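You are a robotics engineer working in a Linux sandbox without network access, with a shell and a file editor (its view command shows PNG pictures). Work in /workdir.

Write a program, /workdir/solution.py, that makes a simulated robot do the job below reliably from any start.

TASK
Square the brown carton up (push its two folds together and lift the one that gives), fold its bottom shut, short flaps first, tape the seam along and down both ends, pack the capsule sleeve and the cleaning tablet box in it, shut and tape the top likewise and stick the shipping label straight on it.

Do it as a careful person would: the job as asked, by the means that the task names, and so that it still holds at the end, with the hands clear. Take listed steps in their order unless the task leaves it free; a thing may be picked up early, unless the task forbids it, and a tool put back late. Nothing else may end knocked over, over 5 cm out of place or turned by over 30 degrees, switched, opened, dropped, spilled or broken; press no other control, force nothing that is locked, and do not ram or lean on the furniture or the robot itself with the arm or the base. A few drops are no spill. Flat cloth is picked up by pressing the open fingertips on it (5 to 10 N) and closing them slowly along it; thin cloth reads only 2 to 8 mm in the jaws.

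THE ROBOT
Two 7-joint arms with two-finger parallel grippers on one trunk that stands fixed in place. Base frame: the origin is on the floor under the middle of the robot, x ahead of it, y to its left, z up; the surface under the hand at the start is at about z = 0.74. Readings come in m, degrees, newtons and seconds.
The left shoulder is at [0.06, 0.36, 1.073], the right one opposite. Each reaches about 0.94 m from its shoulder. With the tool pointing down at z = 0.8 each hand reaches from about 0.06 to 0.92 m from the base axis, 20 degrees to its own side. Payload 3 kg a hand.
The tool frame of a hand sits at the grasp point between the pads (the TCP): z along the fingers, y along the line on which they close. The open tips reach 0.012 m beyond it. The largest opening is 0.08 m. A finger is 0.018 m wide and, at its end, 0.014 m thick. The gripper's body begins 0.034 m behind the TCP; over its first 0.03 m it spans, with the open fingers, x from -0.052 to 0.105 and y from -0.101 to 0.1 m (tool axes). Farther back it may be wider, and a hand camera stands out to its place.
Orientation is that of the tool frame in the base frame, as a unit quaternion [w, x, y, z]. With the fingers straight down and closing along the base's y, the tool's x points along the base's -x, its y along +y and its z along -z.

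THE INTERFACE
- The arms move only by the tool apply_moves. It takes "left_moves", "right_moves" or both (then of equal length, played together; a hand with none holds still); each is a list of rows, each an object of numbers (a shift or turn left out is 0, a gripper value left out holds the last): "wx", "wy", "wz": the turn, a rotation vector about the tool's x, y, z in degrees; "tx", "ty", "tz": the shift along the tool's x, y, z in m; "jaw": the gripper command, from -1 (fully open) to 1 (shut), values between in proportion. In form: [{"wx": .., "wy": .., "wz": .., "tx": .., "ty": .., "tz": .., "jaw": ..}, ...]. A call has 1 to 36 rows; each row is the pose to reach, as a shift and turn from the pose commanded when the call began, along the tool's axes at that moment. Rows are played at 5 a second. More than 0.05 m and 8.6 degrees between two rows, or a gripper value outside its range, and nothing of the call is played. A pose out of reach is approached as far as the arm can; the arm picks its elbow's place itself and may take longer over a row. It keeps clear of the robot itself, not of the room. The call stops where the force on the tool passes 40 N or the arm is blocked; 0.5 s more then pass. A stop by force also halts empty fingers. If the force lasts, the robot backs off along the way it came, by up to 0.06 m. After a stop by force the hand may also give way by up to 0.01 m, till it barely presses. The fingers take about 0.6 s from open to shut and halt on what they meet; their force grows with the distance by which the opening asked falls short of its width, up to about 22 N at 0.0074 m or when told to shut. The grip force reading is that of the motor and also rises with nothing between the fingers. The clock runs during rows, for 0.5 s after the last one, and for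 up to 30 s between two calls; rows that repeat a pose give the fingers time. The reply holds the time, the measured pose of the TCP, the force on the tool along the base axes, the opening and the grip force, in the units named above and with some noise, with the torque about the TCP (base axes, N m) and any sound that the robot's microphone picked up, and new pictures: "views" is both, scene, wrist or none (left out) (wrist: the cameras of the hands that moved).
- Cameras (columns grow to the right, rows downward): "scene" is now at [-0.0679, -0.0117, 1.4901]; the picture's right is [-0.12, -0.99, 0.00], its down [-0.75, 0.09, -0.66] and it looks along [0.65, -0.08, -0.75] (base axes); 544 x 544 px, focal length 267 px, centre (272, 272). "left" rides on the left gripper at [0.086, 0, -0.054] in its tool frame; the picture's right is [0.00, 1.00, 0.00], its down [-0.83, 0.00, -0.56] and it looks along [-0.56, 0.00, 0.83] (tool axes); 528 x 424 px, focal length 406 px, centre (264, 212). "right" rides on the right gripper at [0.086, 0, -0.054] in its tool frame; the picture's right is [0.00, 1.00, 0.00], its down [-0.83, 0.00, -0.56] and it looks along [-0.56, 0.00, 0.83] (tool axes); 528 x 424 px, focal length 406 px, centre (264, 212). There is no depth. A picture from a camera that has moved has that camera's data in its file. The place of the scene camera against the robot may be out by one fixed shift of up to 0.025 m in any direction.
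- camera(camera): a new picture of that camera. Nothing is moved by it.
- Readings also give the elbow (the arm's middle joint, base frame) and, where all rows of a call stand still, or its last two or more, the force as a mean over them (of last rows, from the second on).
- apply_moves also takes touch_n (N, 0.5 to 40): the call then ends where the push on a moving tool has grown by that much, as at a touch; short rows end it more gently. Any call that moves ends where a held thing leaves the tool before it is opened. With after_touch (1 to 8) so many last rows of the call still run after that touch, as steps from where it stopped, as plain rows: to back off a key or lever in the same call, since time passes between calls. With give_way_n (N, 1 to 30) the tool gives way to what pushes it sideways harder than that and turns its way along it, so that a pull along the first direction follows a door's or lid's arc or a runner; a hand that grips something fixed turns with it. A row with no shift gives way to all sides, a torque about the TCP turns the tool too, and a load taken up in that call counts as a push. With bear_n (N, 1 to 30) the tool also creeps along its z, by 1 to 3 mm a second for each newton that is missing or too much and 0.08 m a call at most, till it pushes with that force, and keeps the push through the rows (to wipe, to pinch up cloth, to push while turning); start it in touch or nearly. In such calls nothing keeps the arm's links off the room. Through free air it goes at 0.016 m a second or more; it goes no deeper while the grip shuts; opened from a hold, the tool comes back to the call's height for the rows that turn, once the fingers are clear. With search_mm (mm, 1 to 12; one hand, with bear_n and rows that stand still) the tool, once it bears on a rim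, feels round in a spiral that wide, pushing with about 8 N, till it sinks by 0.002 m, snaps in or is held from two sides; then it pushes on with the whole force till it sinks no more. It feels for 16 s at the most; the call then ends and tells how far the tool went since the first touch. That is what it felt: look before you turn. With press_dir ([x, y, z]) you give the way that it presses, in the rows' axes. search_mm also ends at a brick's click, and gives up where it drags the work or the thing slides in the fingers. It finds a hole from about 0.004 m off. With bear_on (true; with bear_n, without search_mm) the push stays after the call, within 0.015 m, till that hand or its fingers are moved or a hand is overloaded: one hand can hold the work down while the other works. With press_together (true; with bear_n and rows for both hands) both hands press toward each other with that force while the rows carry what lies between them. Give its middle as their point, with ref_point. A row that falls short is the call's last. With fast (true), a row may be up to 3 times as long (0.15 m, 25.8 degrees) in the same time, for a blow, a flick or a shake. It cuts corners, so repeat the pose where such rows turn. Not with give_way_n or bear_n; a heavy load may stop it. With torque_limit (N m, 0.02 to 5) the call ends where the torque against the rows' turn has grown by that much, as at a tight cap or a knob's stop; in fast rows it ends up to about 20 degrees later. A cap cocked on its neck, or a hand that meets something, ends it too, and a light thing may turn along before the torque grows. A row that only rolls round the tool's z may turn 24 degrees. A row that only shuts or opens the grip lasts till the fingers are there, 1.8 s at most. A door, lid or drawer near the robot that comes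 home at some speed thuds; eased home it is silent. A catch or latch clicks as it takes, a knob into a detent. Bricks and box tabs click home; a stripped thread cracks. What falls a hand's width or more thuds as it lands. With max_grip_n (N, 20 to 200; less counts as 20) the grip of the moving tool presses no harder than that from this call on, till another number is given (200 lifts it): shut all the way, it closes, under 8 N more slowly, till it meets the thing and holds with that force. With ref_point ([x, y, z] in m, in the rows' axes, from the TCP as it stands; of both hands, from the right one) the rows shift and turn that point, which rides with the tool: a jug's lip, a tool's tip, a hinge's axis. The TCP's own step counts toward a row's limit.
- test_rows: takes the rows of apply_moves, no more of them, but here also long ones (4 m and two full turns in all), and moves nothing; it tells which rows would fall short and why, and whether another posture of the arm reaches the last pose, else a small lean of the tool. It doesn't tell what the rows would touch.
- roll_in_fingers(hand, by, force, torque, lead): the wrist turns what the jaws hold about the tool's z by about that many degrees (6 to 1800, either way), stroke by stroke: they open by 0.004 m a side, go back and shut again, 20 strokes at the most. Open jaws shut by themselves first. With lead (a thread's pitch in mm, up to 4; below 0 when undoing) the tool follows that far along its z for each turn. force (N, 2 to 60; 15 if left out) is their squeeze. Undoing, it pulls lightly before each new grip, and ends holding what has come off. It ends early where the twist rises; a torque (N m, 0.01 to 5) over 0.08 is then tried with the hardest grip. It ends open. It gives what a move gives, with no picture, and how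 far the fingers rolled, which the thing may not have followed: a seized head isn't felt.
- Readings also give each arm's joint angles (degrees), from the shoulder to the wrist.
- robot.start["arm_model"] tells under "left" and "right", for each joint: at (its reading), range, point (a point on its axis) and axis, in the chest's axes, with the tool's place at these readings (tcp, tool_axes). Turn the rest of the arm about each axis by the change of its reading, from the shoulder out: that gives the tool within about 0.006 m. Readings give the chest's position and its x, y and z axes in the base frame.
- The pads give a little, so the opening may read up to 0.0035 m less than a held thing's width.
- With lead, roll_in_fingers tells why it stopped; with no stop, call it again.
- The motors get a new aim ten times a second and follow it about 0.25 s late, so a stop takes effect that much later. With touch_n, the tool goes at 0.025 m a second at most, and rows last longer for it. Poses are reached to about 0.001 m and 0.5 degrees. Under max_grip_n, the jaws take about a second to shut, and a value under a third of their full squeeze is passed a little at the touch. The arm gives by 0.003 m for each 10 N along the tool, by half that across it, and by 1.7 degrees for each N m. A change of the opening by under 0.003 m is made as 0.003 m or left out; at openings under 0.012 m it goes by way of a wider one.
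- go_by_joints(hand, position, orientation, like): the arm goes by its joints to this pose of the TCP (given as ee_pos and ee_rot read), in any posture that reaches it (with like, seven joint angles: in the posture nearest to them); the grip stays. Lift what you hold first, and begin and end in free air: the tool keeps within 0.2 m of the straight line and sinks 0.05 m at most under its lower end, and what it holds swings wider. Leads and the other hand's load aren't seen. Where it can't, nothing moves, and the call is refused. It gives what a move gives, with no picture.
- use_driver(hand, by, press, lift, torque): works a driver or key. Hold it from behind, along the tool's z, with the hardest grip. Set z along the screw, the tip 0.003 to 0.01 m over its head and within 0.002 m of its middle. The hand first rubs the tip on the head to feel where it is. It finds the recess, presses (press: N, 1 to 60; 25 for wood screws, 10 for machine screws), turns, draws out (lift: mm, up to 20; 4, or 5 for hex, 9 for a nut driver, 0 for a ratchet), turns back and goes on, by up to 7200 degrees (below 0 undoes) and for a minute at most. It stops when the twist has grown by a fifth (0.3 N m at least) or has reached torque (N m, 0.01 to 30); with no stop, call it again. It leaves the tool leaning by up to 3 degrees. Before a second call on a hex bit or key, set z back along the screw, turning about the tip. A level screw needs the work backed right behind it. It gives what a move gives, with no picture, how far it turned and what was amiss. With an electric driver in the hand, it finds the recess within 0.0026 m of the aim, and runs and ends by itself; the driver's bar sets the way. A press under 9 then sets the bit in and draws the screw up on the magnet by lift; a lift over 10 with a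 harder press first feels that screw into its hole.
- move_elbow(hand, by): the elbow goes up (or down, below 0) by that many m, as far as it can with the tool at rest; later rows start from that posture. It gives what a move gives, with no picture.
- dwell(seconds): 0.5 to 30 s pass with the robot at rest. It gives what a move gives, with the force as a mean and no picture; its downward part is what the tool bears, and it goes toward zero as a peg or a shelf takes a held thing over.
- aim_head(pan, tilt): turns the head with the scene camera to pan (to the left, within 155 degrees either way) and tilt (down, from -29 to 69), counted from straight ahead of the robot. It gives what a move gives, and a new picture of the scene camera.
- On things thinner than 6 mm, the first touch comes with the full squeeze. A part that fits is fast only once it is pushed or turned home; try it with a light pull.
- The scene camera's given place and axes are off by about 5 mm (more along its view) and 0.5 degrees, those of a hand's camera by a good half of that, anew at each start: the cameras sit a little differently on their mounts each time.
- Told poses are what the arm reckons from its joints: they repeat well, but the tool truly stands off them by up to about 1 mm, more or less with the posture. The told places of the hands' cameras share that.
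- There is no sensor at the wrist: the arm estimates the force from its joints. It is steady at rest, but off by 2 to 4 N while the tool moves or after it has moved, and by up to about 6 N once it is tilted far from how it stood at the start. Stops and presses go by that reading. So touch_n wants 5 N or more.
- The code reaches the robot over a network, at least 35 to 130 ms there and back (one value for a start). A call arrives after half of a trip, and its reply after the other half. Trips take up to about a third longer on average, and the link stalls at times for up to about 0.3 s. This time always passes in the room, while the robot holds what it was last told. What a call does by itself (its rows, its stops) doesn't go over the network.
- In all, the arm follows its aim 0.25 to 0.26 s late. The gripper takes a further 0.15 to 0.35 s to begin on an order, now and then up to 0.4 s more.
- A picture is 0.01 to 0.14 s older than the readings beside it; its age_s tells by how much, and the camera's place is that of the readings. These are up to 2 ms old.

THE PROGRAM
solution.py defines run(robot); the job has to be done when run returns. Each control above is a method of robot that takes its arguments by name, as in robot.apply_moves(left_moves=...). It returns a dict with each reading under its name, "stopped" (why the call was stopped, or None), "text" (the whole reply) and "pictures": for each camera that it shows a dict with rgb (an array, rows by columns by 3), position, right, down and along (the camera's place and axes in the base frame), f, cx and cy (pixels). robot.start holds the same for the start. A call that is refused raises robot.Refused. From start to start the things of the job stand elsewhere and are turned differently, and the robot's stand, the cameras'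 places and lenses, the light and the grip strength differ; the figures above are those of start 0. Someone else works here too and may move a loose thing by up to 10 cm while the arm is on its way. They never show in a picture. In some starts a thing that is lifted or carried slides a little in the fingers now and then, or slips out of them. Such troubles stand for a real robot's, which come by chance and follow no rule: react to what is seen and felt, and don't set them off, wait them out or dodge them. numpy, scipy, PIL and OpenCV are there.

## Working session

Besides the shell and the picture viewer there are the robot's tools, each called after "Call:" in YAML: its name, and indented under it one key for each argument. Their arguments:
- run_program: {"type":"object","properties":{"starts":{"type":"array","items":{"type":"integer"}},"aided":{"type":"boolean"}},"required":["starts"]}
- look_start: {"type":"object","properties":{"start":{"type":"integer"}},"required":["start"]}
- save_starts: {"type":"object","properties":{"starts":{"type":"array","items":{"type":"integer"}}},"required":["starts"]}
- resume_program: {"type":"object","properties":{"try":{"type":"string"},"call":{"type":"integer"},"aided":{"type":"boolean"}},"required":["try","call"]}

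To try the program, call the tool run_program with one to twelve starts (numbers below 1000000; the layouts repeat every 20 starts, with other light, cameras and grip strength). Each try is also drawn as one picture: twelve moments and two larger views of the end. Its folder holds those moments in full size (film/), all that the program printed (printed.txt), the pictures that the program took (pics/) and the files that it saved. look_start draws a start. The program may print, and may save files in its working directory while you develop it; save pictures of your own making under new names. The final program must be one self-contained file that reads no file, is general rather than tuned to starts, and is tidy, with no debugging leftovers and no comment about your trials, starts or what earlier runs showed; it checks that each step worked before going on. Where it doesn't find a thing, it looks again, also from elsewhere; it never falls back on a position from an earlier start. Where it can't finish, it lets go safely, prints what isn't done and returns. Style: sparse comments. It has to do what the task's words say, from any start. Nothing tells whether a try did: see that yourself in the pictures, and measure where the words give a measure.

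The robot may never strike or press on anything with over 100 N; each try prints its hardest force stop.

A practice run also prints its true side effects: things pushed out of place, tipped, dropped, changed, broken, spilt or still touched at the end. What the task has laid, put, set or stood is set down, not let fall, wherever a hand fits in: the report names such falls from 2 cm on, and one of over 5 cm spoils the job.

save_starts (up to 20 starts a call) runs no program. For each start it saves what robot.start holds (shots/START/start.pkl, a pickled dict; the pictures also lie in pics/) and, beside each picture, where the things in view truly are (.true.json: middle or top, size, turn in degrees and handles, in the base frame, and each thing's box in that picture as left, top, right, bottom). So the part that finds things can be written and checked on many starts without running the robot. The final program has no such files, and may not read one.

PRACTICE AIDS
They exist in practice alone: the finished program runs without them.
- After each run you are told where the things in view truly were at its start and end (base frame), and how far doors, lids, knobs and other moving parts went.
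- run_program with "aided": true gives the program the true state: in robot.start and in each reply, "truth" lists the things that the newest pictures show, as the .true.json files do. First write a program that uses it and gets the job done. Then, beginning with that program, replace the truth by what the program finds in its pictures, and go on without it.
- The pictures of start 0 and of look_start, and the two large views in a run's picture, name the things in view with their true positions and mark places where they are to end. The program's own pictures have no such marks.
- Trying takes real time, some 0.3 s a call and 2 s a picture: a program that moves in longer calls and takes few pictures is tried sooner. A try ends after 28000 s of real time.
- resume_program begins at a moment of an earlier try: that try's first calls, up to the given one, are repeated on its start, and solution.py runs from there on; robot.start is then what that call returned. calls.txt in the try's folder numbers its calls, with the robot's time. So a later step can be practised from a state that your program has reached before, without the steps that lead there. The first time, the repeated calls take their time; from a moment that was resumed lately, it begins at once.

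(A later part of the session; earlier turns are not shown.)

View /workdir/pics/m0.png

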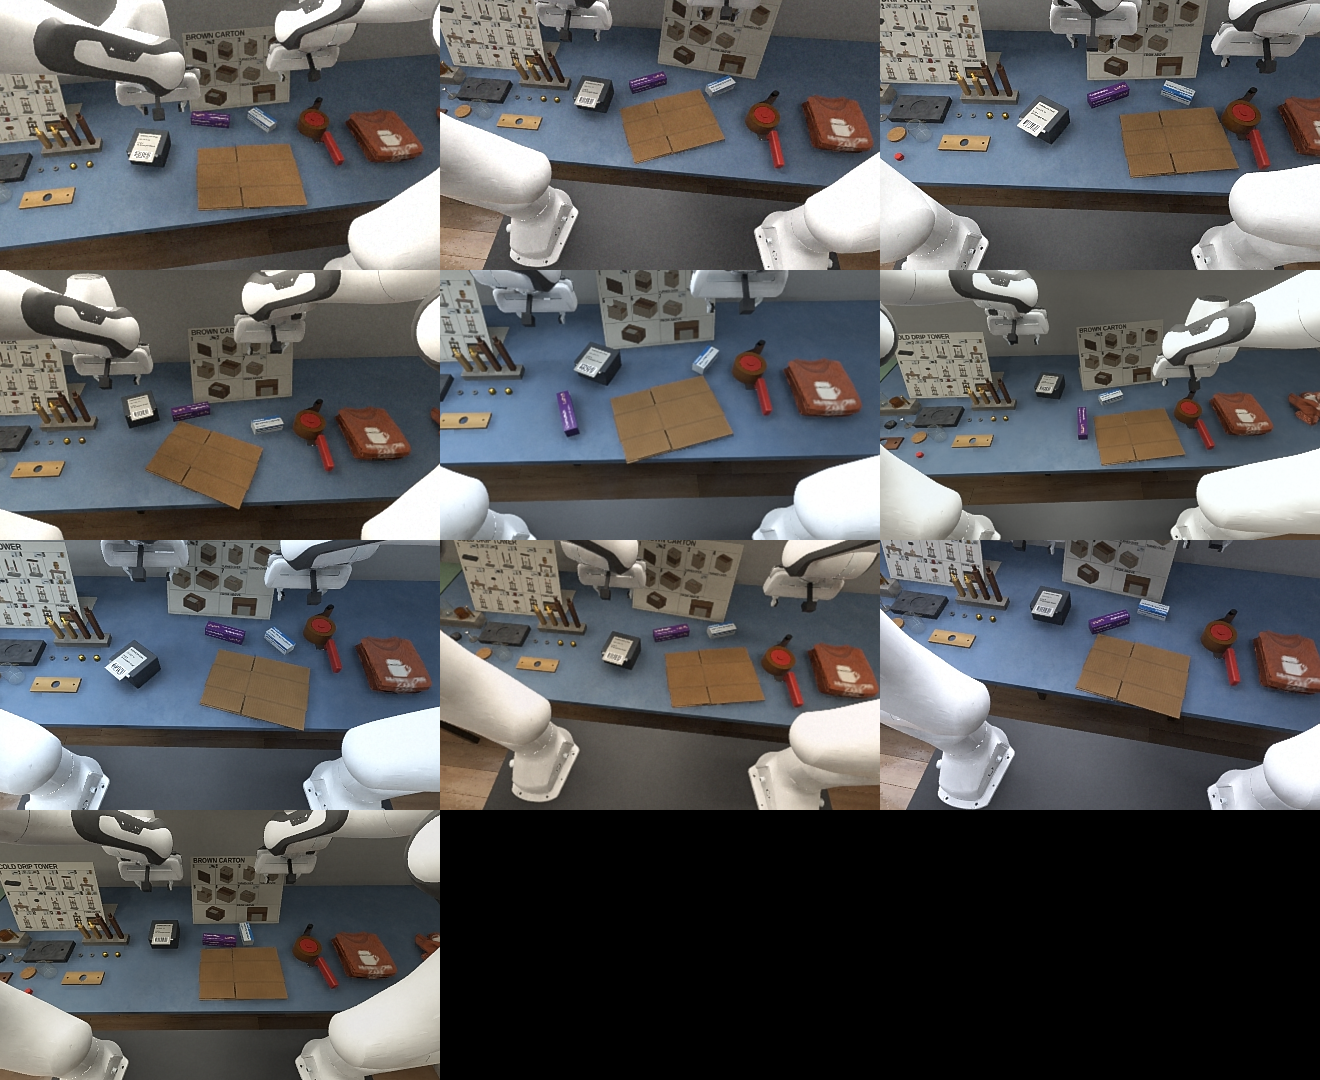

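View /workdir/pics/m1.png

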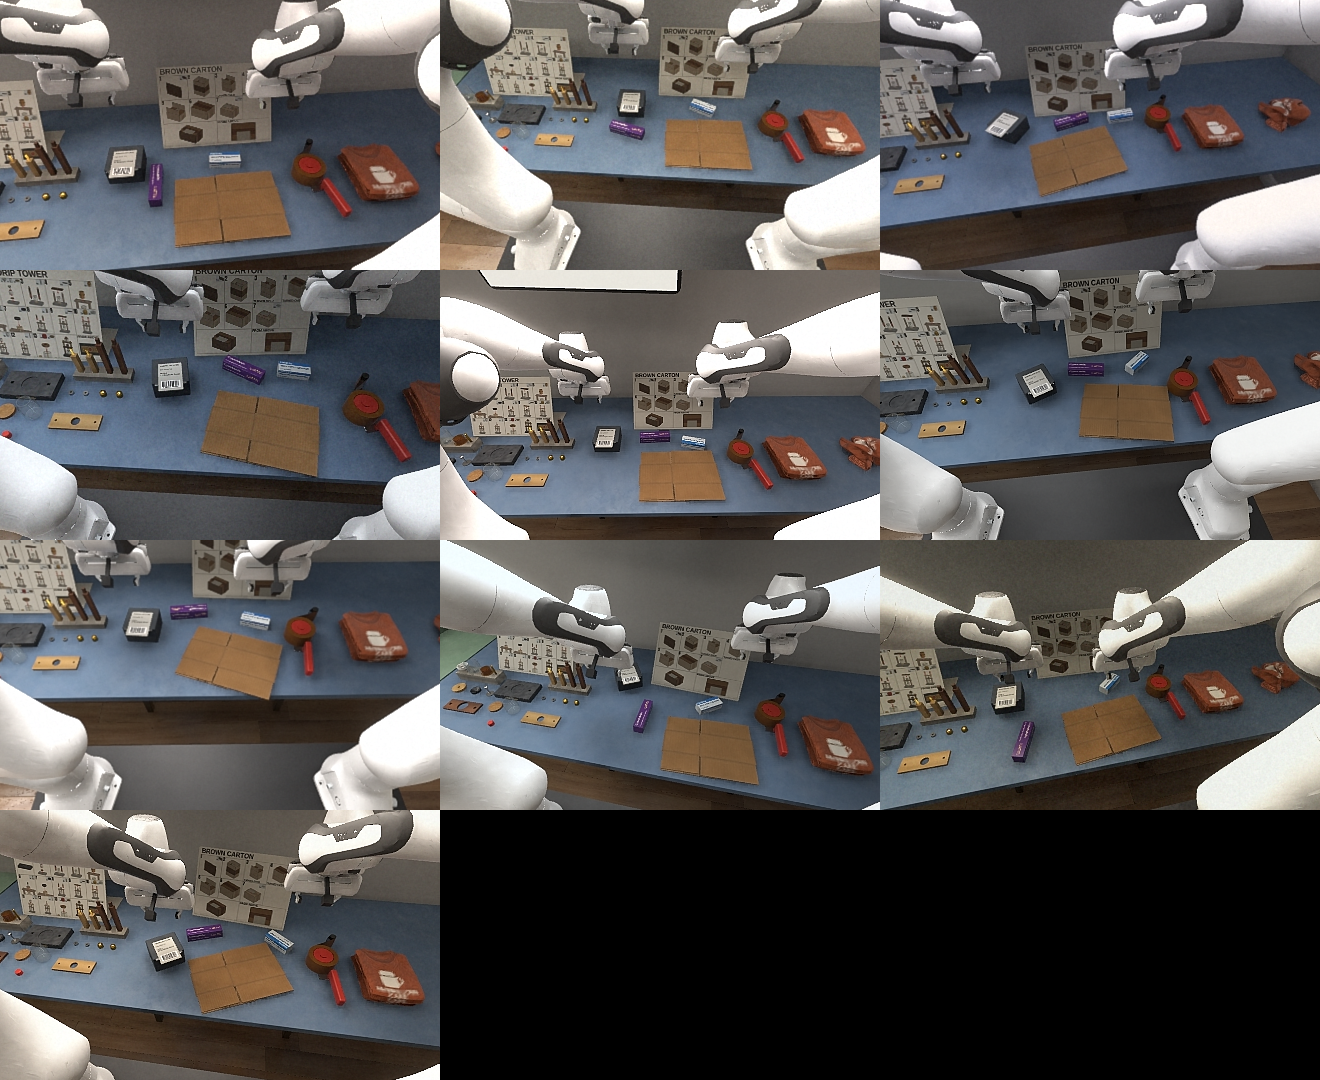

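```bash
mkdir -p /workdir/dev && cd /workdir/dev && cat > lib0.py <<'EOF'
import numpy as np
import cv2
from scipy.spatial.transform import Rotation as Rot, Slerp

np.set_printoptions(precision=4, suppress=True, linewidth=160)
X, Y, Z = np.eye(3)
L, R = "left", "right"


def V(*a):
    return np.array(a, float)


def unit(v):
    v = np.asarray(v, float)
    return v / np.linalg.norm(v)


def rot(axis, deg):
    return Rot.from_rotvec(unit(axis) * np.radians(deg)).as_matrix()


def frame(z, x=None, y=None):
    z = unit(z)
    if x is not None:
        x = unit(x - z * np.dot(x, z))
        y = np.cross(z, x)
    else:
        y = unit(y - z * np.dot(y, z))
        x = np.cross(y, z)
    return np.column_stack([x, y, z])


def down(yaw=0.0):
    return rot(Z, yaw) @ np.diag([-1.0, 1.0, -1.0])


def angle_between(a, b):
    return np.degrees(Rot.from_matrix(a.T @ b).magnitude())


def to_quat(m):
    x, y, z, w = Rot.from_matrix(m).as_quat()
    return [float(w), float(x), float(y), float(z)]


def from_quat(q):
    return Rot.from_quat([q[1], q[2], q[3], q[0]]).as_matrix()


def jaw_for(gap):
    return float(np.clip(1 - gap / 0.04, -1, 1))


class Bot:
    def __init__(self, robot):
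        self.robot = robot
        self.cmd = {}
        self.take(robot.start)
        for h in (L, R):
            self.cmd[h] = (self.pos(h), self.rot(h))

    def take(self, reply):
        self.last = reply
        return reply

    def pos(self, h):
        return np.array(self.last[h + "_ee_pos"], float)

    def rot(self, h):
        return from_quat(self.last[h + "_ee_rot"])

    def force(self, h):
        return np.array(self.last[h + "_contact_force"], float)

    def gap(self, h):
        return float(self.last[h + "_finger_gap"])

    def joints(self, h):
        return np.array(self.last[h + "_joint angles"], float)

    def rows(self, h, poses):
        p0, r0 = self.cmd[h]
        out = []
        for p, r, jaw in poses:
            t = r0.T @ (p - p0)
            w = np.degrees(Rot.from_matrix(r0.T @ r).as_rotvec())
            row = dict(zip(("tx", "ty", "tz", "wx", "wy", "wz"), map(float, (*t, *w))))
            if jaw is not None:
                row["jaw"] = jaw
            out.append(row)
        return out

    def play(self, paths, **opts):
        n = max(len(v) for v in paths.values())
        paths = {h: list(v) + [v[-1]] * (n - len(v)) for h, v in paths.items()}
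        for i in range(0, n, 36):
            args = {h + "_moves": self.rows(h, v[i:i + 36]) for h, v in paths.items()}
            reply = self.take(self.robot.apply_moves(**args, **opts))
            for h, v in paths.items():
                p, r, _ = v[i:i + 36][-1]
                self.cmd[h] = (p, r)
                if reply["stopped"] or np.linalg.norm(self.pos(h) - p) > 0.012 or angle_between(self.rot(h), r) > 5:
                    self.cmd[h] = (self.pos(h), self.rot(h))
            if reply["stopped"]:
                print("STOP", reply["stopped"])
                break
        return reply

    def line(self, a, b, step=0.04, turn=8.0, jaw=None, n=1):
        n = max(n, int(np.ceil(np.linalg.norm(b[0] - a[0]) / step)), int(np.ceil(angle_between(a[1], b[1]) / turn)))
        s = Slerp([0, 1], Rot.from_matrix([a[1], b[1]]))
        return [(a[0] + (b[0] - a[0]) * k / n, s(k / n).as_matrix(), jaw) for k in range(1, n + 1)]

    def route(self, h, *poses, step=0.04, turn=8.0, gap=None):
        at, out = self.cmd[h], []
        for p, r in poses:
            to = (np.array(at[0] if p is None else p, float), at[1] if r is None else r)
            out += self.line(at, to, step, turn, None if gap is None else jaw_for(gap))
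            at = to
        return out

    def go(self, h, p=None, r=None, step=0.04, turn=8.0, gap=None, **opts):
        return self.play({h: self.route(h, (p, r), step=step, turn=turn, gap=gap)}, **opts)

    def picture(self, cam):
        return self.robot.camera(camera=cam)["pictures"][cam]


CAM_AT = V(0.086, 0, -0.054)
CAM_AXES = np.column_stack([V(0, 1, 0), V(-0.8264, 0, -0.5631), V(-0.5631, 0, 0.8264)])


def view_pose(eye, target, up):
    along = unit(np.asarray(target) - eye)
    c = frame(along, y=-np.asarray(up, float))
    r = c @ CAM_AXES.T
    return eye - r @ CAM_AT, r
EOF
cat > e1.py <<'EOF'

def run(robot):
    b = Bot(robot)
    print(robot.start.keys())
    def look(h, eye, tgt, up):
        p, r = view_pose(V(*eye), V(*tgt), V(*up))
        rep = b.go(h, p, r)
        print(h, p, b.pos(h), b.joints(h), rep["stopped"])
        return b.picture(h)
    r = b.go(L, V(0.45, 0.25, 1.05), down())
    print(r["text"]); print(r.keys())
    look(R, (0.50, -0.21, 1.0), (0.83, -0.21, 0.87), (0, 0, -1))
    look(R, (0.62, -0.30, 0.98), (0.83, -0.30, 0.93), (0, 0, -1))
    look(R, (0.62, -0.12, 0.98), (0.83, -0.12, 0.93), (0, 0, -1))
    look(R, (0.60, -0.21, 0.92), (0.80, -0.21, 0.82), (0, 0, -1))
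    b.go(R, V(0.55, -0.3, 1.05), down())
    look(R, (0.56, -0.47, 1.08), (0.56, -0.47, 0.74), (-1, 0, 0))
    look(R, (0.63, -0.46, 0.98), (0.63, -0.46, 0.74), (-1, 0, 0))
    look(R, (0.43, -0.17, 1.13), (0.43, -0.17, 0.74), (-1, 0, 0))
    look(L, (0.53, 0.15, 1.05), (0.53, 0.15, 0.74), (-1, 0, 0))
    look(L, (0.35, 0.15, 0.92), (0.53, 0.15, 0.79), (0, 0, -1))
EOF
cat > ../mk.sh <<'EOF'
#!/bin/bash
cd /workdir/dev && cat "$@" > ../solution.py && python3 -m py_compile ../solution.py && echo ok
EOF
chmod +x ../mk.sh; ../mk.sh lib0.py e1.py
```

```text
ok
```

Call:
run_program:
  starts: [0]
  aided: true

```text
start 0: the program ran to its end; ended at 19 s after 20 calls; force stops 0; side effects: none; picture: runs/002_start0/film.png
truly, at the start (base frame, m): brown carton middle [0.43, -0.103, 0.742], turned -95.0 degrees; capsule sleeve middle [0.685, -0.079, 0.76], turned 74.0 degrees; brown carton inside top [0.386, -0.099, 0.813], turned -95.0 degrees; cleaning tablet box middle [0.661, -0.278, 0.757], turned -146.0 degrees; shipping label middle [0.53, 0.156, 0.815], turned -104.0 degrees; red tape gun middle [0.567, -0.469, 0.769], turned -1.0 degrees; label feeder middle [0.555, 0.15, 0.777], turned -104.0 degrees; brown carton back top flap middle [0.504, -0.249, 0.751], turned to 0.0 degrees (shut 90.0, open 0.0); brown carton left wall middle [0.433, -0.073, 0.748], turned to 2.0 degrees (shut 90.0, open 0.0); brown carton left top flap middle [0.515, -0.08, 0.748], turned to 0.0 degrees (shut 90.0, open 0.0); brown carton back wall middle [0.418, -0.242, 0.751], turned to 178.0 degrees (shut 90.0, open 0.0); brown carton left bottom flap middle [0.351, -0.066, 0.748], turned to 0.0 degrees (shut 90.0, open 0.0); brown carton front top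 flap middle [0.516, -0.11, 0.742], turned to 0.0 degrees (shut 90.0, open 0.0); leaflet middle [0.856, -0.213, 0.873], turned -89.0 degrees; brown carton front bottom flap middle [0.344, -0.095, 0.742], turned to 0.0 degrees (shut 90.0, open 0.0); long dark post middle [0.615, 0.355, 0.832], turned -90.0 degrees
truly, at the end (base frame, m): capsule sleeve middle [0.685, -0.079, 0.76], turned 74.0 degrees; brown carton inside top [0.386, -0.099, 0.813], turned -95.0 degrees; cleaning tablet box middle [0.661, -0.278, 0.757], turned -146.0 degrees; shipping label middle [0.53, 0.156, 0.815], turned -104.0 degrees; label feeder middle [0.555, 0.15, 0.777], turned -104.0 degrees; brown carton left wall middle [0.433, -0.073, 0.748], turned to 2.0 degrees (shut 90.0, open 0.0); brown carton left bottom flap middle [0.351, -0.066, 0.748], turned to 0.0 degrees (shut 90.0, open 0.0); brown carton left top flap middle [0.515, -0.08, 0.748], turned to 0.0 degrees (shut 90.0, open 0.0); brown carton back top flap middle [0.504, -0.249, 0.751], turned to 0.0 degrees (shut 90.0, open 0.0); brown carton back wall middle [0.418, -0.242, 0.751], turned to 178.0 degrees (shut 90.0, open 0.0); brown carton front top flap middle [0.516, -0.11, 0.742], turned to 0.0 degrees (shut 90.0, open 0.0); brown carton front bottom flap middle [0.344, -0.095, 0.742], turned to 0.0 degrees (shut 90.0, open 0.0); brown carton back bottom flap middle [0.332, -0.235, 0.751], turned to 0.0 degrees (shut 90.0, open 0.0); pale shelf middle [0.42, 0.47, 0.745], turned -90.0 degrees; post rack middle [0.615, 0.43, 0.758], turned -90.0 degrees; red tape gun middle [0.567, -0.469, 0.769], turned -1.0 degrees
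truly, parts that move: brown carton back top flap turns from 90 (shut) to 0 (open) degrees: 0 at the start, 0 to 0 on the way, 0 at the end; brown carton left wall turns from 90 (shut) to 0 (open) degrees: 2 at the start, 2 to 2 on the way, 2 at the end; brown carton left top flap turns from 90 (shut) to 0 (open) degrees: 0 at the start, 0 to 0 on the way, 0 at the end; brown carton back wall turns from 90 (shut) to 0 (open) degrees: 178 at the start, 178 to 178 on the way, 178 at the end; brown carton left bottom flap turns from 90 (shut) to 0 (open) degrees: 0 at the start, 0 to 0 on the way, 0 at the end; brown carton front top flap turns from 90 (shut) to 0 (open) degrees: 0 at the start, 0 to 0 on the way, 0 at the end; brown carton front bottom flap turns from 90 (shut) to 0 (open) degrees: 0 at the start, 0 to 0 on the way, 0 at the end; brown carton right top flap turns from 90 (shut) to 0 (open) degrees: -0 at the start, -0 to -0 on the way, -0 at the end
', 'left_joint angles', 'left_elbow', 'right_ee_pos', 'right_ee_rot', 'right_contact_force', 'right_ft_torque', 'right_finger_gap', 'right_finger_force', 'right_joint angles', 'right_elbow', 'chest position', 'chest axes', 'head pan, tilt', 'truth', 'pictures', 'arm_model'])
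time_s: 1.6
left_ee_pos: [0.4499, 0.25, 1.0503]
left_ee_rot: [0.0, 0.0, 1.0, -0.002]
left_contact_force: [0.2, 0.0, -1.0]
left_ft_torque: [0.02, -0.05, 0.14]
left_finger_gap: 0.08
left_finger_force: 0.1
left_joint angles: [20.3, -23.7, -4.5, 146.4, -1.9, 57.2, 17.3]
left_elbow: [0.0141, 0.3839, 1.395]
right_ee_pos: [0.5975, -0.3411, 0.9996]
right_ee_rot: [-0.001, 0.001, 1.0, 0.0]
right_contact_force: [0.8, -0.9, -0.7]
right_ft_torque: [0.21, 0.24, 0.14]
right_finger_gap: 0.08
right_finger_force: 0.0
right_joint angles: [2.3, 3.1, -0.3, 125.9, 0.0, 51.1, 2.1]
right_elbow: [0.159, -0.356, 1.3839]
left joints allow a turn about the tool's z of: [270.0, -110.0]
chest position: [0.0001, -0.0001, 1.0729]
chest axes: [[1.0, 0.0001, -0.0001], [-0.0001, 1.0, 0.0002], [0.0001, -0.0002, 1.0]]
head pan, tilt: [-7.0, 48.9]
dict_keys(['stopped', 'text', 'time_s', 'left_ee_pos', 'left_ee_rot', 'left_contact_force', 'left_ft_torque', 'left_finger_gap', 'left_finger_force', 'left_joint angles', 'left_elbow', 'right_ee_pos', 'right_ee_rot', 'right_contact_force', 'right_ft_torque', 'right_finger_gap', 'right_finger_force', 'right_joint angles', 'right_elbow', "left joints allow a turn about the tool's z of", 'chest position', 'chest axes', 'head pan, tilt', 'truth', 'pictures'])
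right [ 0.6015 -0.21    1.0037] [ 0.6011 -0.2097  1.0042] [  5.   -0.1   6.5 140.2 -47.1   9.   56.1] None
right [ 0.7199 -0.3     0.998 ] [ 0.7195 -0.2997  0.9976] [ -1.2  16.5  -0.3 122.3 -56.3  -1.3  55. ] None
right [ 0.7199 -0.12    0.998 ] [ 0.7196 -0.1204  0.9983] [ 19.2  20.9  -2.2 112.3 -61.   12.6  73.8] None
right [ 0.7014 -0.21    0.9148] [ 0.7007 -0.2104  0.9144] [  2.8  24.2   7.1 119.8 -43.7   9.8  49.9] None
right [ 0.6007 -0.47    0.9869] [ 0.6002 -0.4712  0.9858] [-24.1  27.9  17.7  91.6 -11.6  96.2  -3.6] None
right [ 0.6707 -0.46    0.8869] [ 0.6711 -0.4599  0.8872] [-18.3  48.3  15.5  72.4 -14.1  95.3  -1.2] None
right [ 0.4707 -0.17    1.0369] [ 0.4704 -0.1699  1.037 ] [ -8.6   6.4  29.4 115.    8.6  91.6  19.2] None
left [0.5707 0.15   0.9569] [0.5707 0.1494 0.9568] [21.1 27.9 -3.1 94.8 11.5 90.4 14.7] None
left [0.4492 0.15   0.8985] [0.4495 0.1497 0.8982] [ 25.8  -1.6  -1.9 155.7 -46.3  10.9  68.5] None
```

```bash
cd /workdir && ls runs/002_start0 runs/002_start0/* && cat runs/002_start0/calls.txt | cut -c1-200 && cat > dev/mont.py <<'EOF'
import sys
from PIL import Image, ImageDraw
out=sys.argv[1]; cols=int(sys.argv[2]); scale=float(sys.argv[3]); fs=sys.argv[4:]
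ims=[]
for f in fs:
    rotate=f.endswith(':r')
    f=f[:-2] if rotate else f
    im=Image.open(f).convert('RGB')
    if rotate: im=im.rotate(180)
    im=im.resize((int(im.width*scale),int(im.height*scale)),Image.LANCZOS)
    ImageDraw.Draw(im).text((3,3),f.split('/')[-1],fill=(255,255,0))
    ims.append(im)
W=max(i.width for i in ims);H=max(i.height for i in ims)
m=Image.new('RGB',(W*cols,H*((len(ims)+cols-1)//cols)))
for j,im in enumerate(ims): m.paste(im,((j%cols)*W,(j//cols)*H))
m.save(out)
EOF
python3 dev/mont.py pics/a.png 2 1.5 $(ls runs/002_start0/pics/*.png | sed -n '4,7p' | sed 's/$/:r/'); ls runs/002_start0/pics/*.png
```

```text
runs/002_start0/calls.txt
runs/002_start0/film.png
runs/002_start0/printed.txt
runs/002_start0/solution.py

runs/002_start0:
calls.txt
film
film.png
pics
printed.txt
solution.py

runs/002_start0/film:
00_0s.png
01_0s.png
02_6s.png
03_6s.png
04_6s.png
05_13s.png
06_13s.png
07_19s.png
08_19s.png
09_19s.png
10_19s.png
11_19s.png

runs/002_start0/pics:
000_left.json
000_left.png
000_right.json
000_right.png
000_scene.json
000_scene.png
003_right.json
003_right.png
005_right.json
005_right.png
008_right.json
008_right.png
010_right.json
010_right.png
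013_right.json
013_right.png
016_right.json
016_right.png
018_right.json
018_right.png
020_left.json
020_left.png
023_left.json
023_left.png
1 1.6 s apply_moves
2 3.3 s apply_moves
3 3.4 s camera
4 4.8 s apply_moves
5 4.8 s camera
6 6.4 s apply_moves
7 6.4 s camera
8 7.8 s apply_moves
9 7.8 s camera
10 9.6 s apply_moves
11 11.3 s apply_moves
12 11.4 s camera
13 12.8 s apply_moves
14 12.8 s camera
15 15.4 s apply_moves
16 15.4 s camera
17 17.0 s apply_moves
18 17.1 s camera
19 19.3 s apply_moves
20 19.4 s camera
runs/002_start0/pics/000_left.png
runs/002_start0/pics/000_right.png
runs/002_start0/pics/000_scene.png
runs/002_start0/pics/003_right.png
runs/002_start0/pics/005_right.png
runs/002_start0/pics/008_right.png
runs/002_start0/pics/010_right.png
runs/002_start0/pics/013_right.png
runs/002_start0/pics/016_right.png
runs/002_start0/pics/018_right.png
runs/002_start0/pics/020_left.png
runs/002_start0/pics/023_left.png
```

View /workdir/pics/a.png

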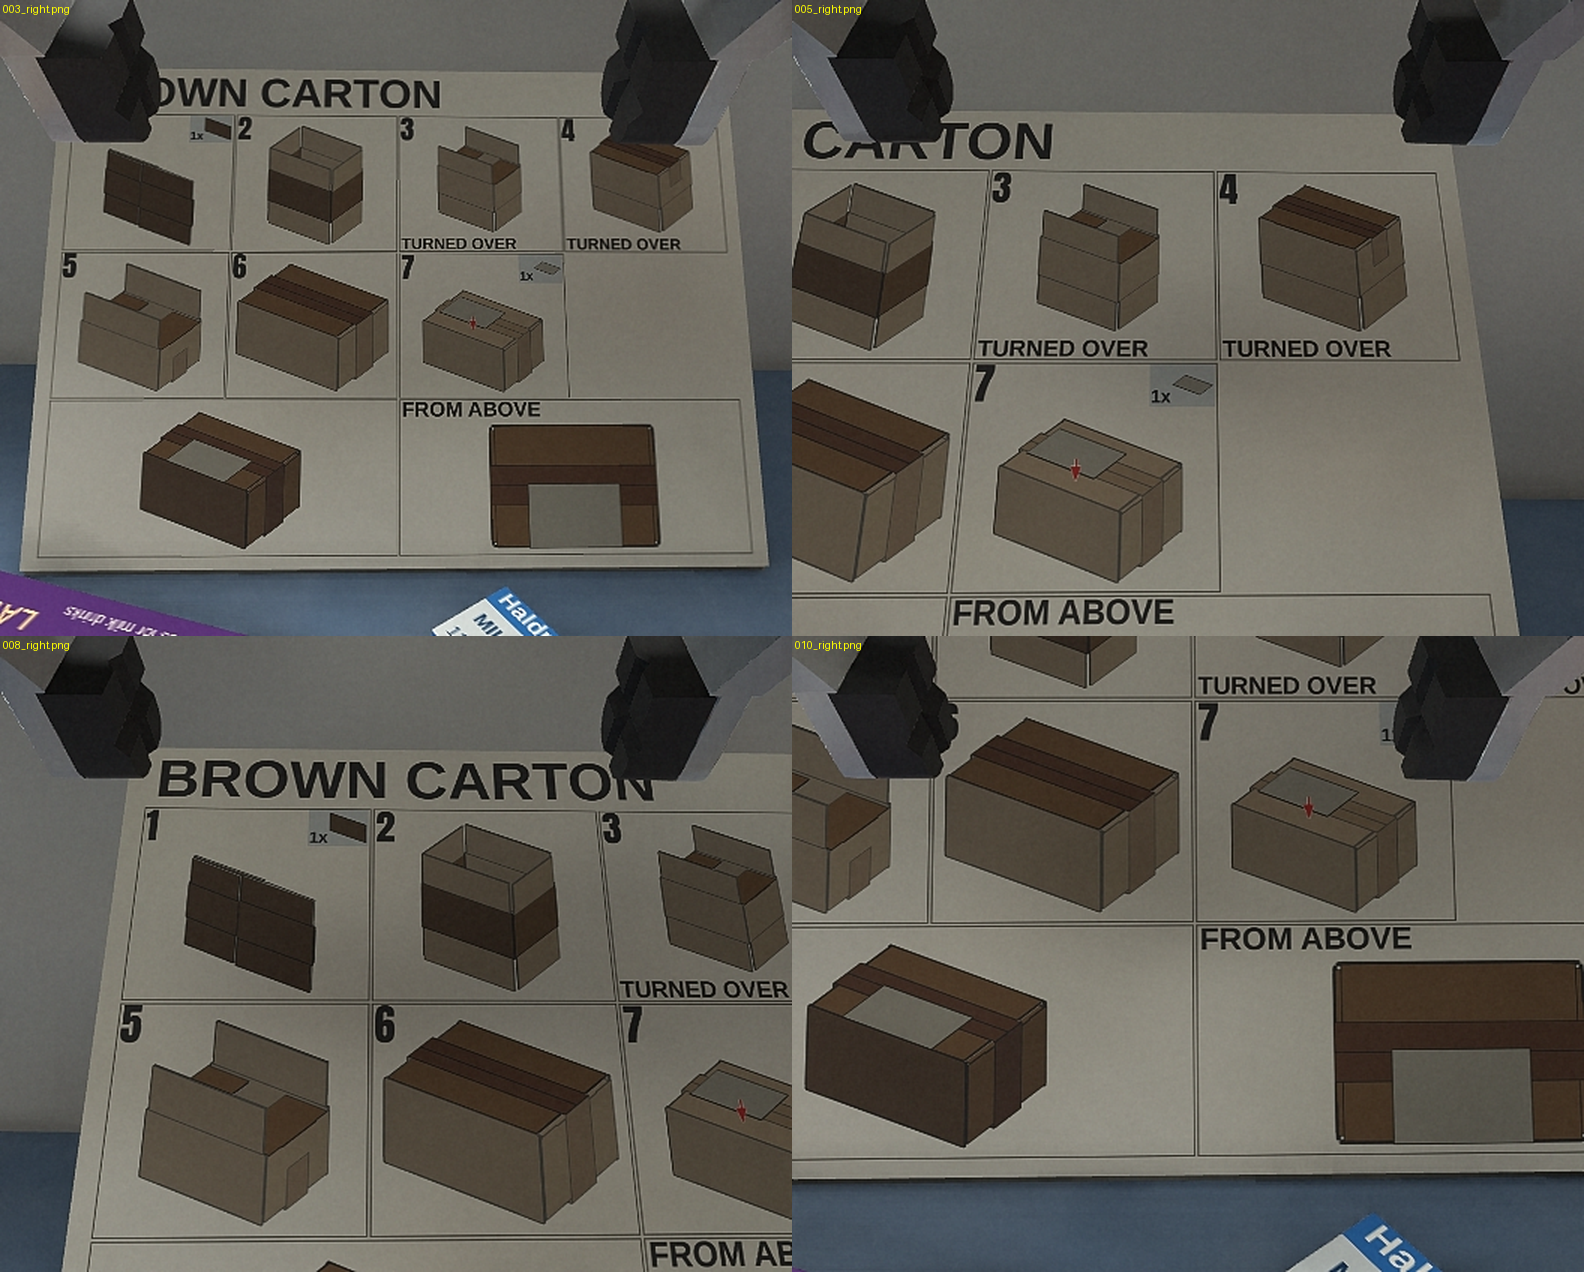

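```bash
cd /workdir && P=runs/002_start0/pics; python3 dev/mont.py pics/a.png 2 1.5 $P/013_right.png:r $P/016_right.png:r $P/018_right.png:r $P/020_left.png:r;  python3 dev/mont.py pics/b.png 1 2 $P/023_left.png:r
```

```text
(no output)
```

View /workdir/pics/a.png

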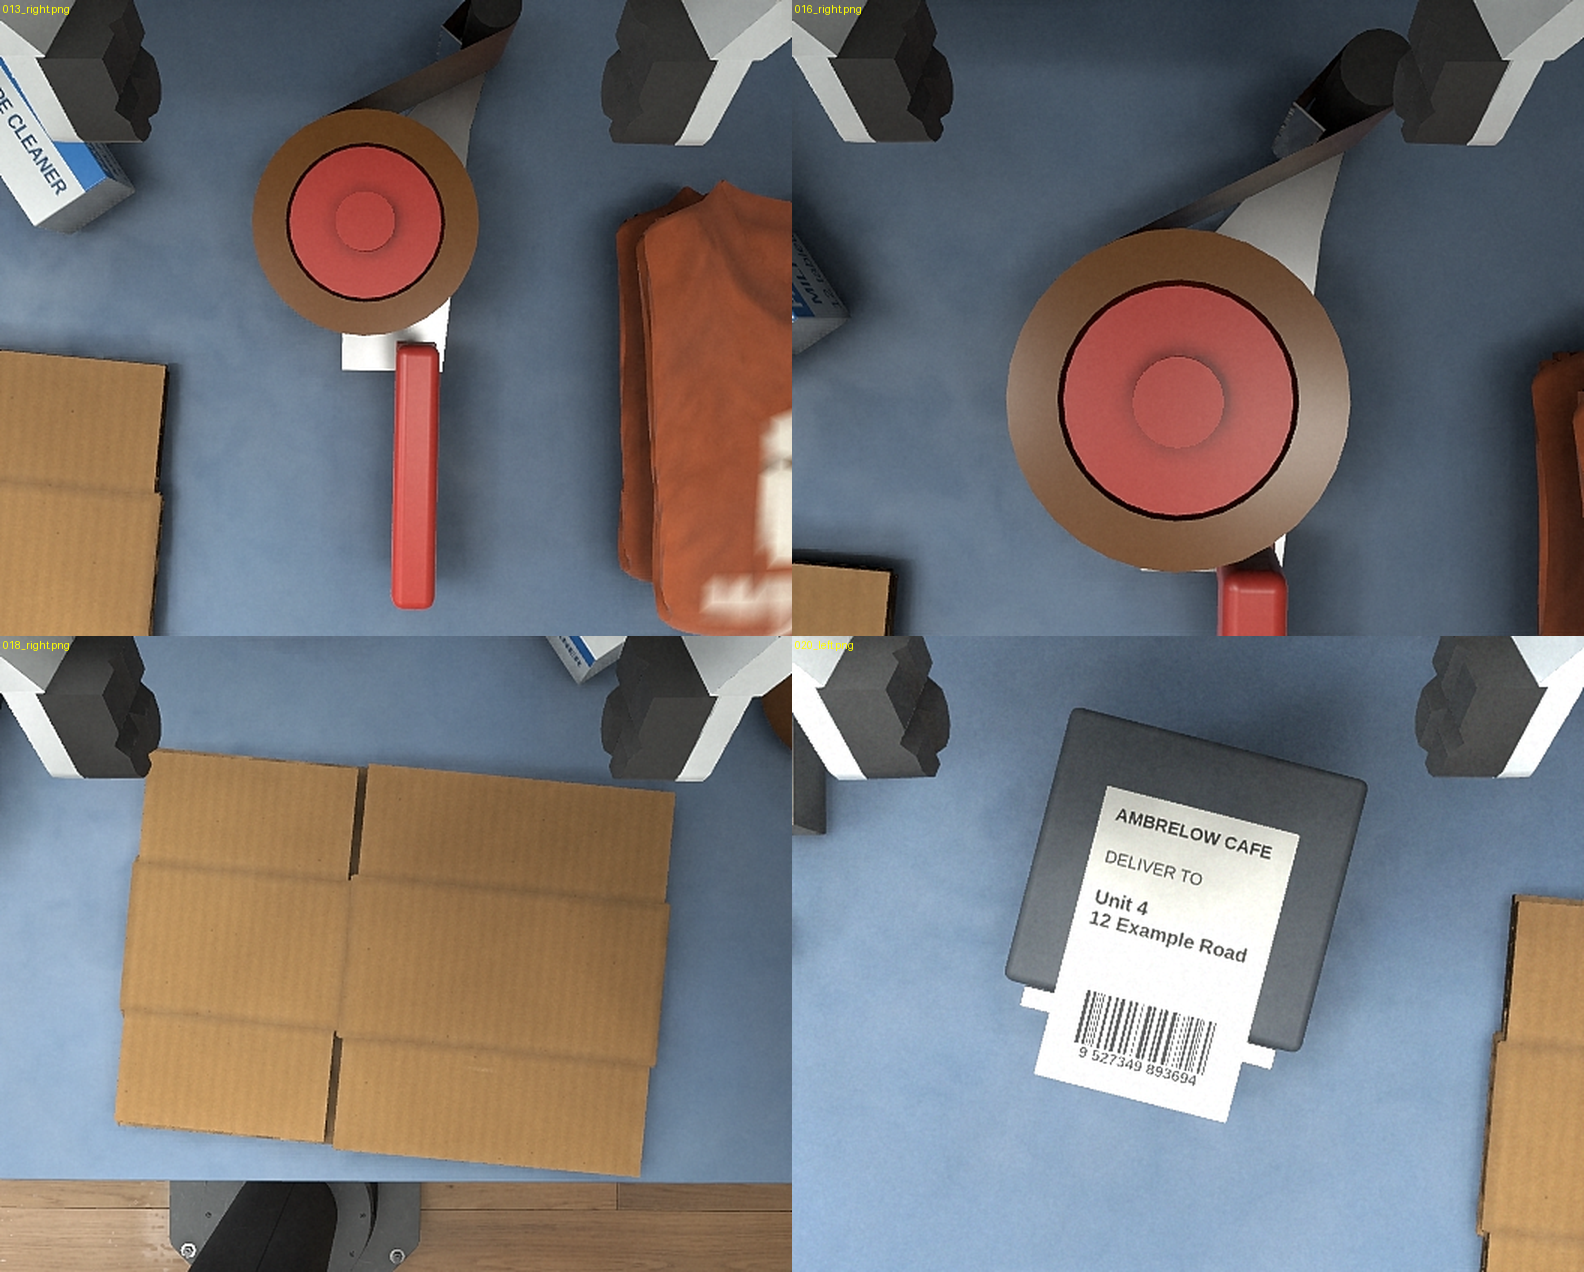

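View /workdir/pics/b.png

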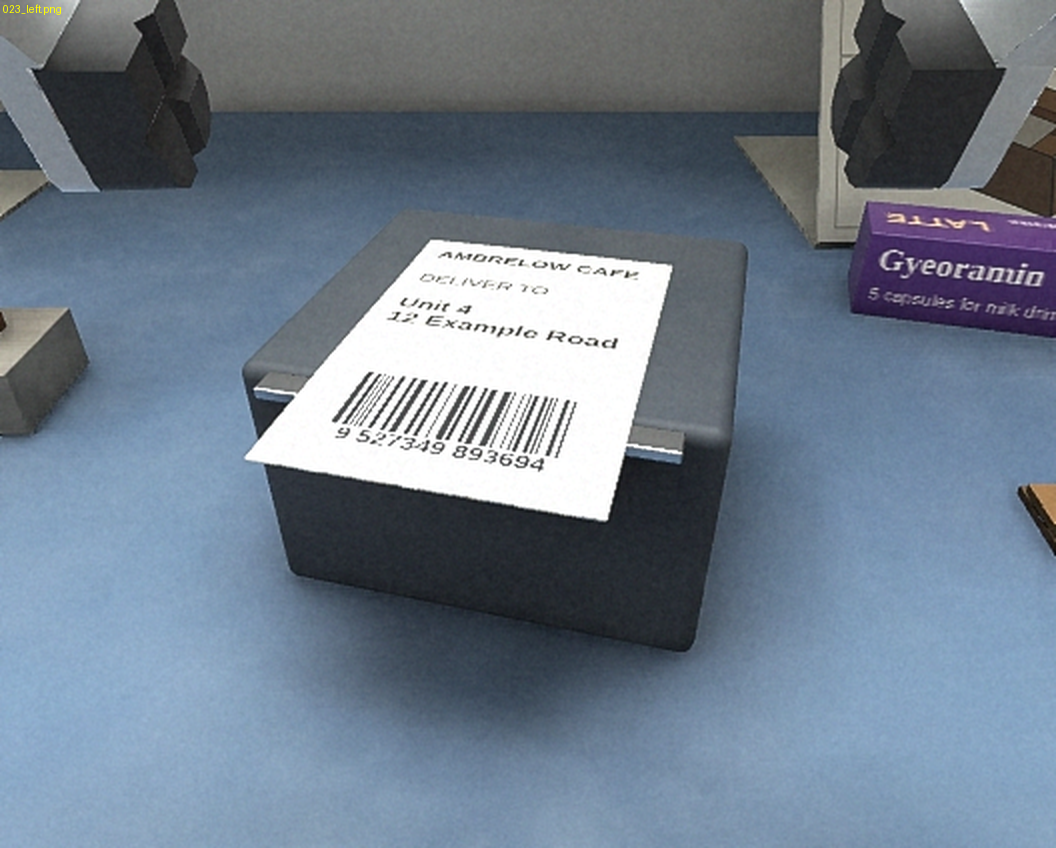

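View /workdir/runs/002_start0/film.png

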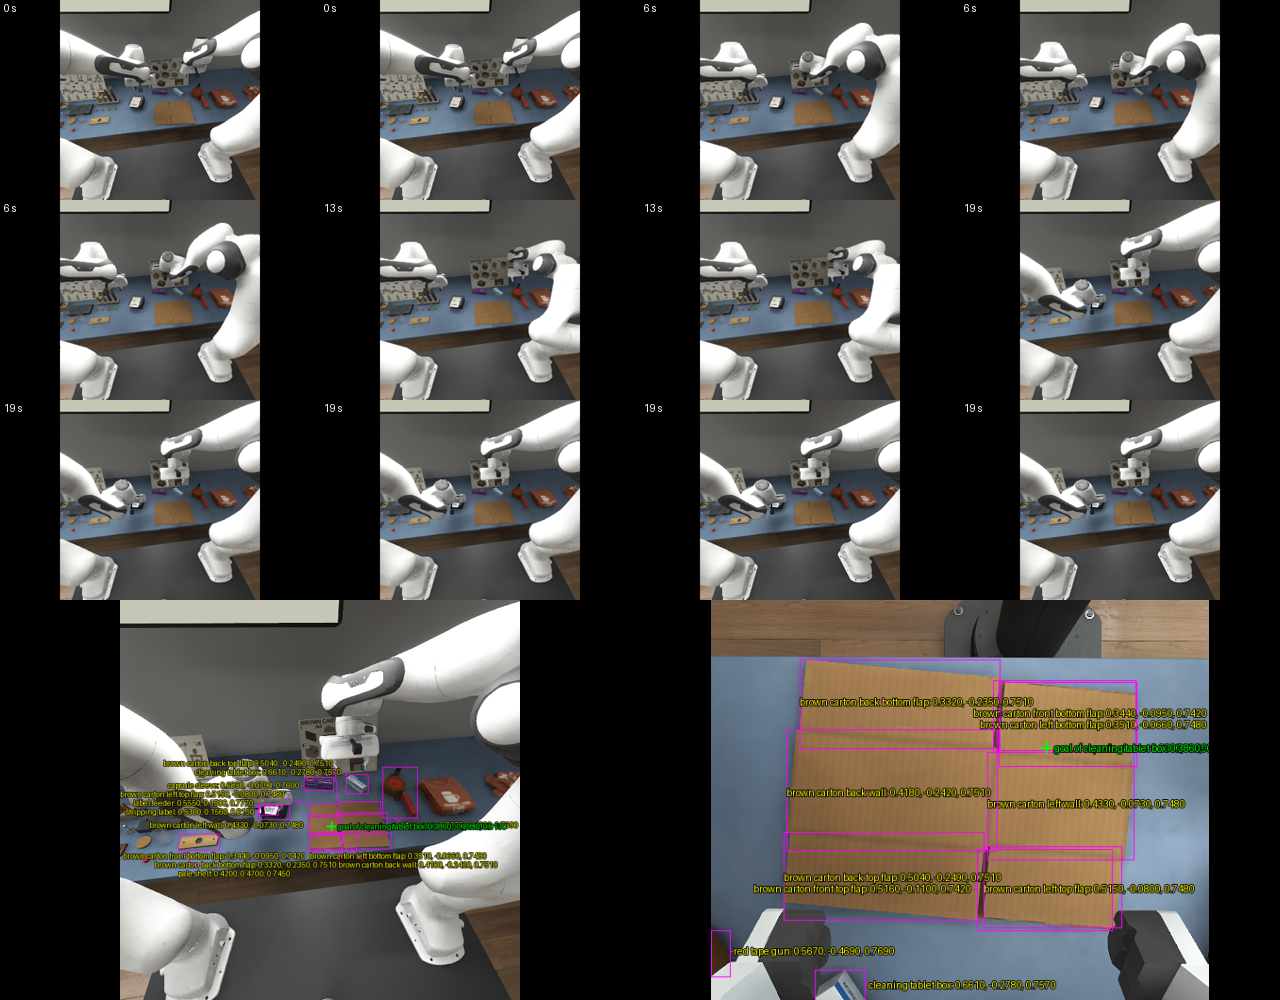

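```bash
cd /workdir/dev && cat > e1.py <<'EOF'

def run(robot):
    b = Bot(robot)
    def look(h, eye, tgt, up):
        p, r = view_pose(V(*eye), V(*tgt), V(*up))
        rep = b.go(h, p, r)
        print(h, p, b.pos(h), b.joints(h), rep["stopped"])
        return b.picture(h)
    r = b.go(L, V(0.45, 0.3, 1.05), down())
    look(R, (0.575, -0.45, 0.95), (0.575, -0.45, 0.74), (-1, 0, 0))
    look(R, (0.565, -0.42, 0.92), (0.565, -0.42, 0.74), (-1, 0, 0))
    look(R, (0.50, -0.45, 1.00), (0.50, -0.45, 0.74), (-1, 0, 0))
    look(R, (0.36, -0.47, 0.98), (0.36, -0.47, 0.74), (-1, 0, 0))
    b.go(R, V(0.5, -0.35, 1.0), down(-90))
    look(R, (0.58, -0.30, 0.87), (0.575, -0.42, 0.77), (0, 0, -1))
    look(R, (0.44, -0.22, 0.88), (0.44, -0.45, 0.77), (0, 0, -1))
    b.go(R, V(0.5, -0.35, 1.0), down(-90))
    b.go(R, V(0.6, -0.4, 1.0), down(-170))
    look(R, (0.70, -0.41, 0.87), (0.585, -0.42, 0.77), (0, 0, -1))
    b.go(R, V(0.6, -0.4, 1.0), down(-170))
    b.go(R, V(0.5, -0.35, 1.0), down(-90))
    b.go(R, V(0.5, -0.45, 1.0), down(60))
    look(R, (0.56, -0.55, 0.90), (0.575, -0.43, 0.77), (0, 0, -1))
EOF
../mk.sh lib0.py e1.py; python3 -c "
import json
for t in json.load(open('/workdir/shots/9/pics/000_scene.true.json'))['things']: print(t)" | grep -v flap
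```

```text
ok
{'name': 'capsule sleeve', 'centre': [0.553, -0.036, 0.76], 'size': [0.15, 0.04, 0.04], 'yaw': -96.0, 'tilt': 0, 'foot_top_z': [0.74, 0.78], 'box': [262, 253, 297, 268]}
{'name': 'brown carton inside', 'top': [0.35, -0.05, 0.813], 'size': [0.188, 0.128], 'yaw': -90.0}
{'name': 'cleaning tablet box', 'centre': [0.594, -0.161, 0.757], 'size': [0.11, 0.045, 0.035], 'yaw': -174.0, 'tilt': 0, 'foot_top_z': [0.74, 0.775], 'box': [299, 242, 314, 266]}
{'name': 'shipping label', 'centre': [0.545, 0.21, 0.815], 'size': [0.076, 0.114, 0.0], 'yaw': -90.0, 'tilt': 0, 'foot_top_z': [0.814, 0.816], 'box': [212, 244, 233, 264]}
{'name': 'label feeder', 'centre': [0.571, 0.21, 0.777], 'size': [0.12, 0.118, 0.075], 'yaw': -90.0, 'tilt': 0, 'foot_top_z': [0.74, 0.815], 'box': [208, 240, 240, 269]}
{'name': 'leaflet', 'centre': [0.769, -0.12, 0.873], 'size': [0.42, 0.193, 0.265], 'yaw': -90.0, 'tilt': 0, 'foot_top_z': [0.74, 1.005], 'box': [250, 176, 345, 244]}
{'name': 'long dark post', 'centre': [0.565, 0.405, 0.832], 'size': [0.018, 0.018, 0.168], 'yaw': -90.0, 'tilt': 0, 'foot_top_z': [0.748, 0.916], 'box': [167, 233, 184, 259]}
{'name': 'long dark post', 'centre': [0.565, 0.455, 0.832], 'size': [0.018, 0.018, 0.168], 'yaw': -90.0, 'tilt': 0, 'foot_top_z': [0.748, 0.916], 'box': [155, 233, 173, 259]}
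{'name': 'red tape gun', 'centre': [0.459, -0.426, 0.769], 'size': [0.307, 0.125, 0.058], 'yaw': 10.0, 'tilt': 0, 'foot_top_z': [0.74, 0.798], 'handles': [[0.37, -0.459, 0.769]], 'box': [352, 244, 399, 309]}
{'name': 'brown carton back wall', 'centre': [0.395, -0.19, 0.751], 'moves': 'turns', 'axis': [-1.0, 0.0, 0.0], 'pivot': [0.395, -0.29, 0.749], 'now': 178.0, 'shut_open': [90.0, 0.0], 'box': [292, 280, 345, 303]}
{'name': 'short pale post', 'centre': [0.565, 0.505, 0.818], 'size': [0.018, 0.018, 0.101], 'yaw': -90.0, 'tilt': 0, 'foot_top_z': [0.768, 0.869], 'box': [149, 242, 162, 259]}
{'name': 'brown carton left wall', 'centre': [0.395, -0.02, 0.748], 'moves': 'turns', 'axis': [-1.0, 0.0, 0.0], 'pivot': [0.395, -0.09, 0.749], 'now': 2.0, 'shut_open': [90.0, 0.0], 'box': [259, 282, 294, 302]}
{'name': 'post rack', 'centre': [0.565, 0.48, 0.758], 'size': [0.2, 0.05, 0.037], 'yaw': -90.0, 'tilt': 0, 'foot_top_z': [0.74, 0.777], 'box': [142, 254, 190, 266]}
{'name': 'brass thumb nut', 'centre': [0.485, 0.465, 0.75], 'size': [0.022, 0.022, 0.021], 'yaw': -90.0, 'tilt': 0, 'foot_top_z': [0.74, 0.761], 'box': [162, 272, 169, 278]}
```

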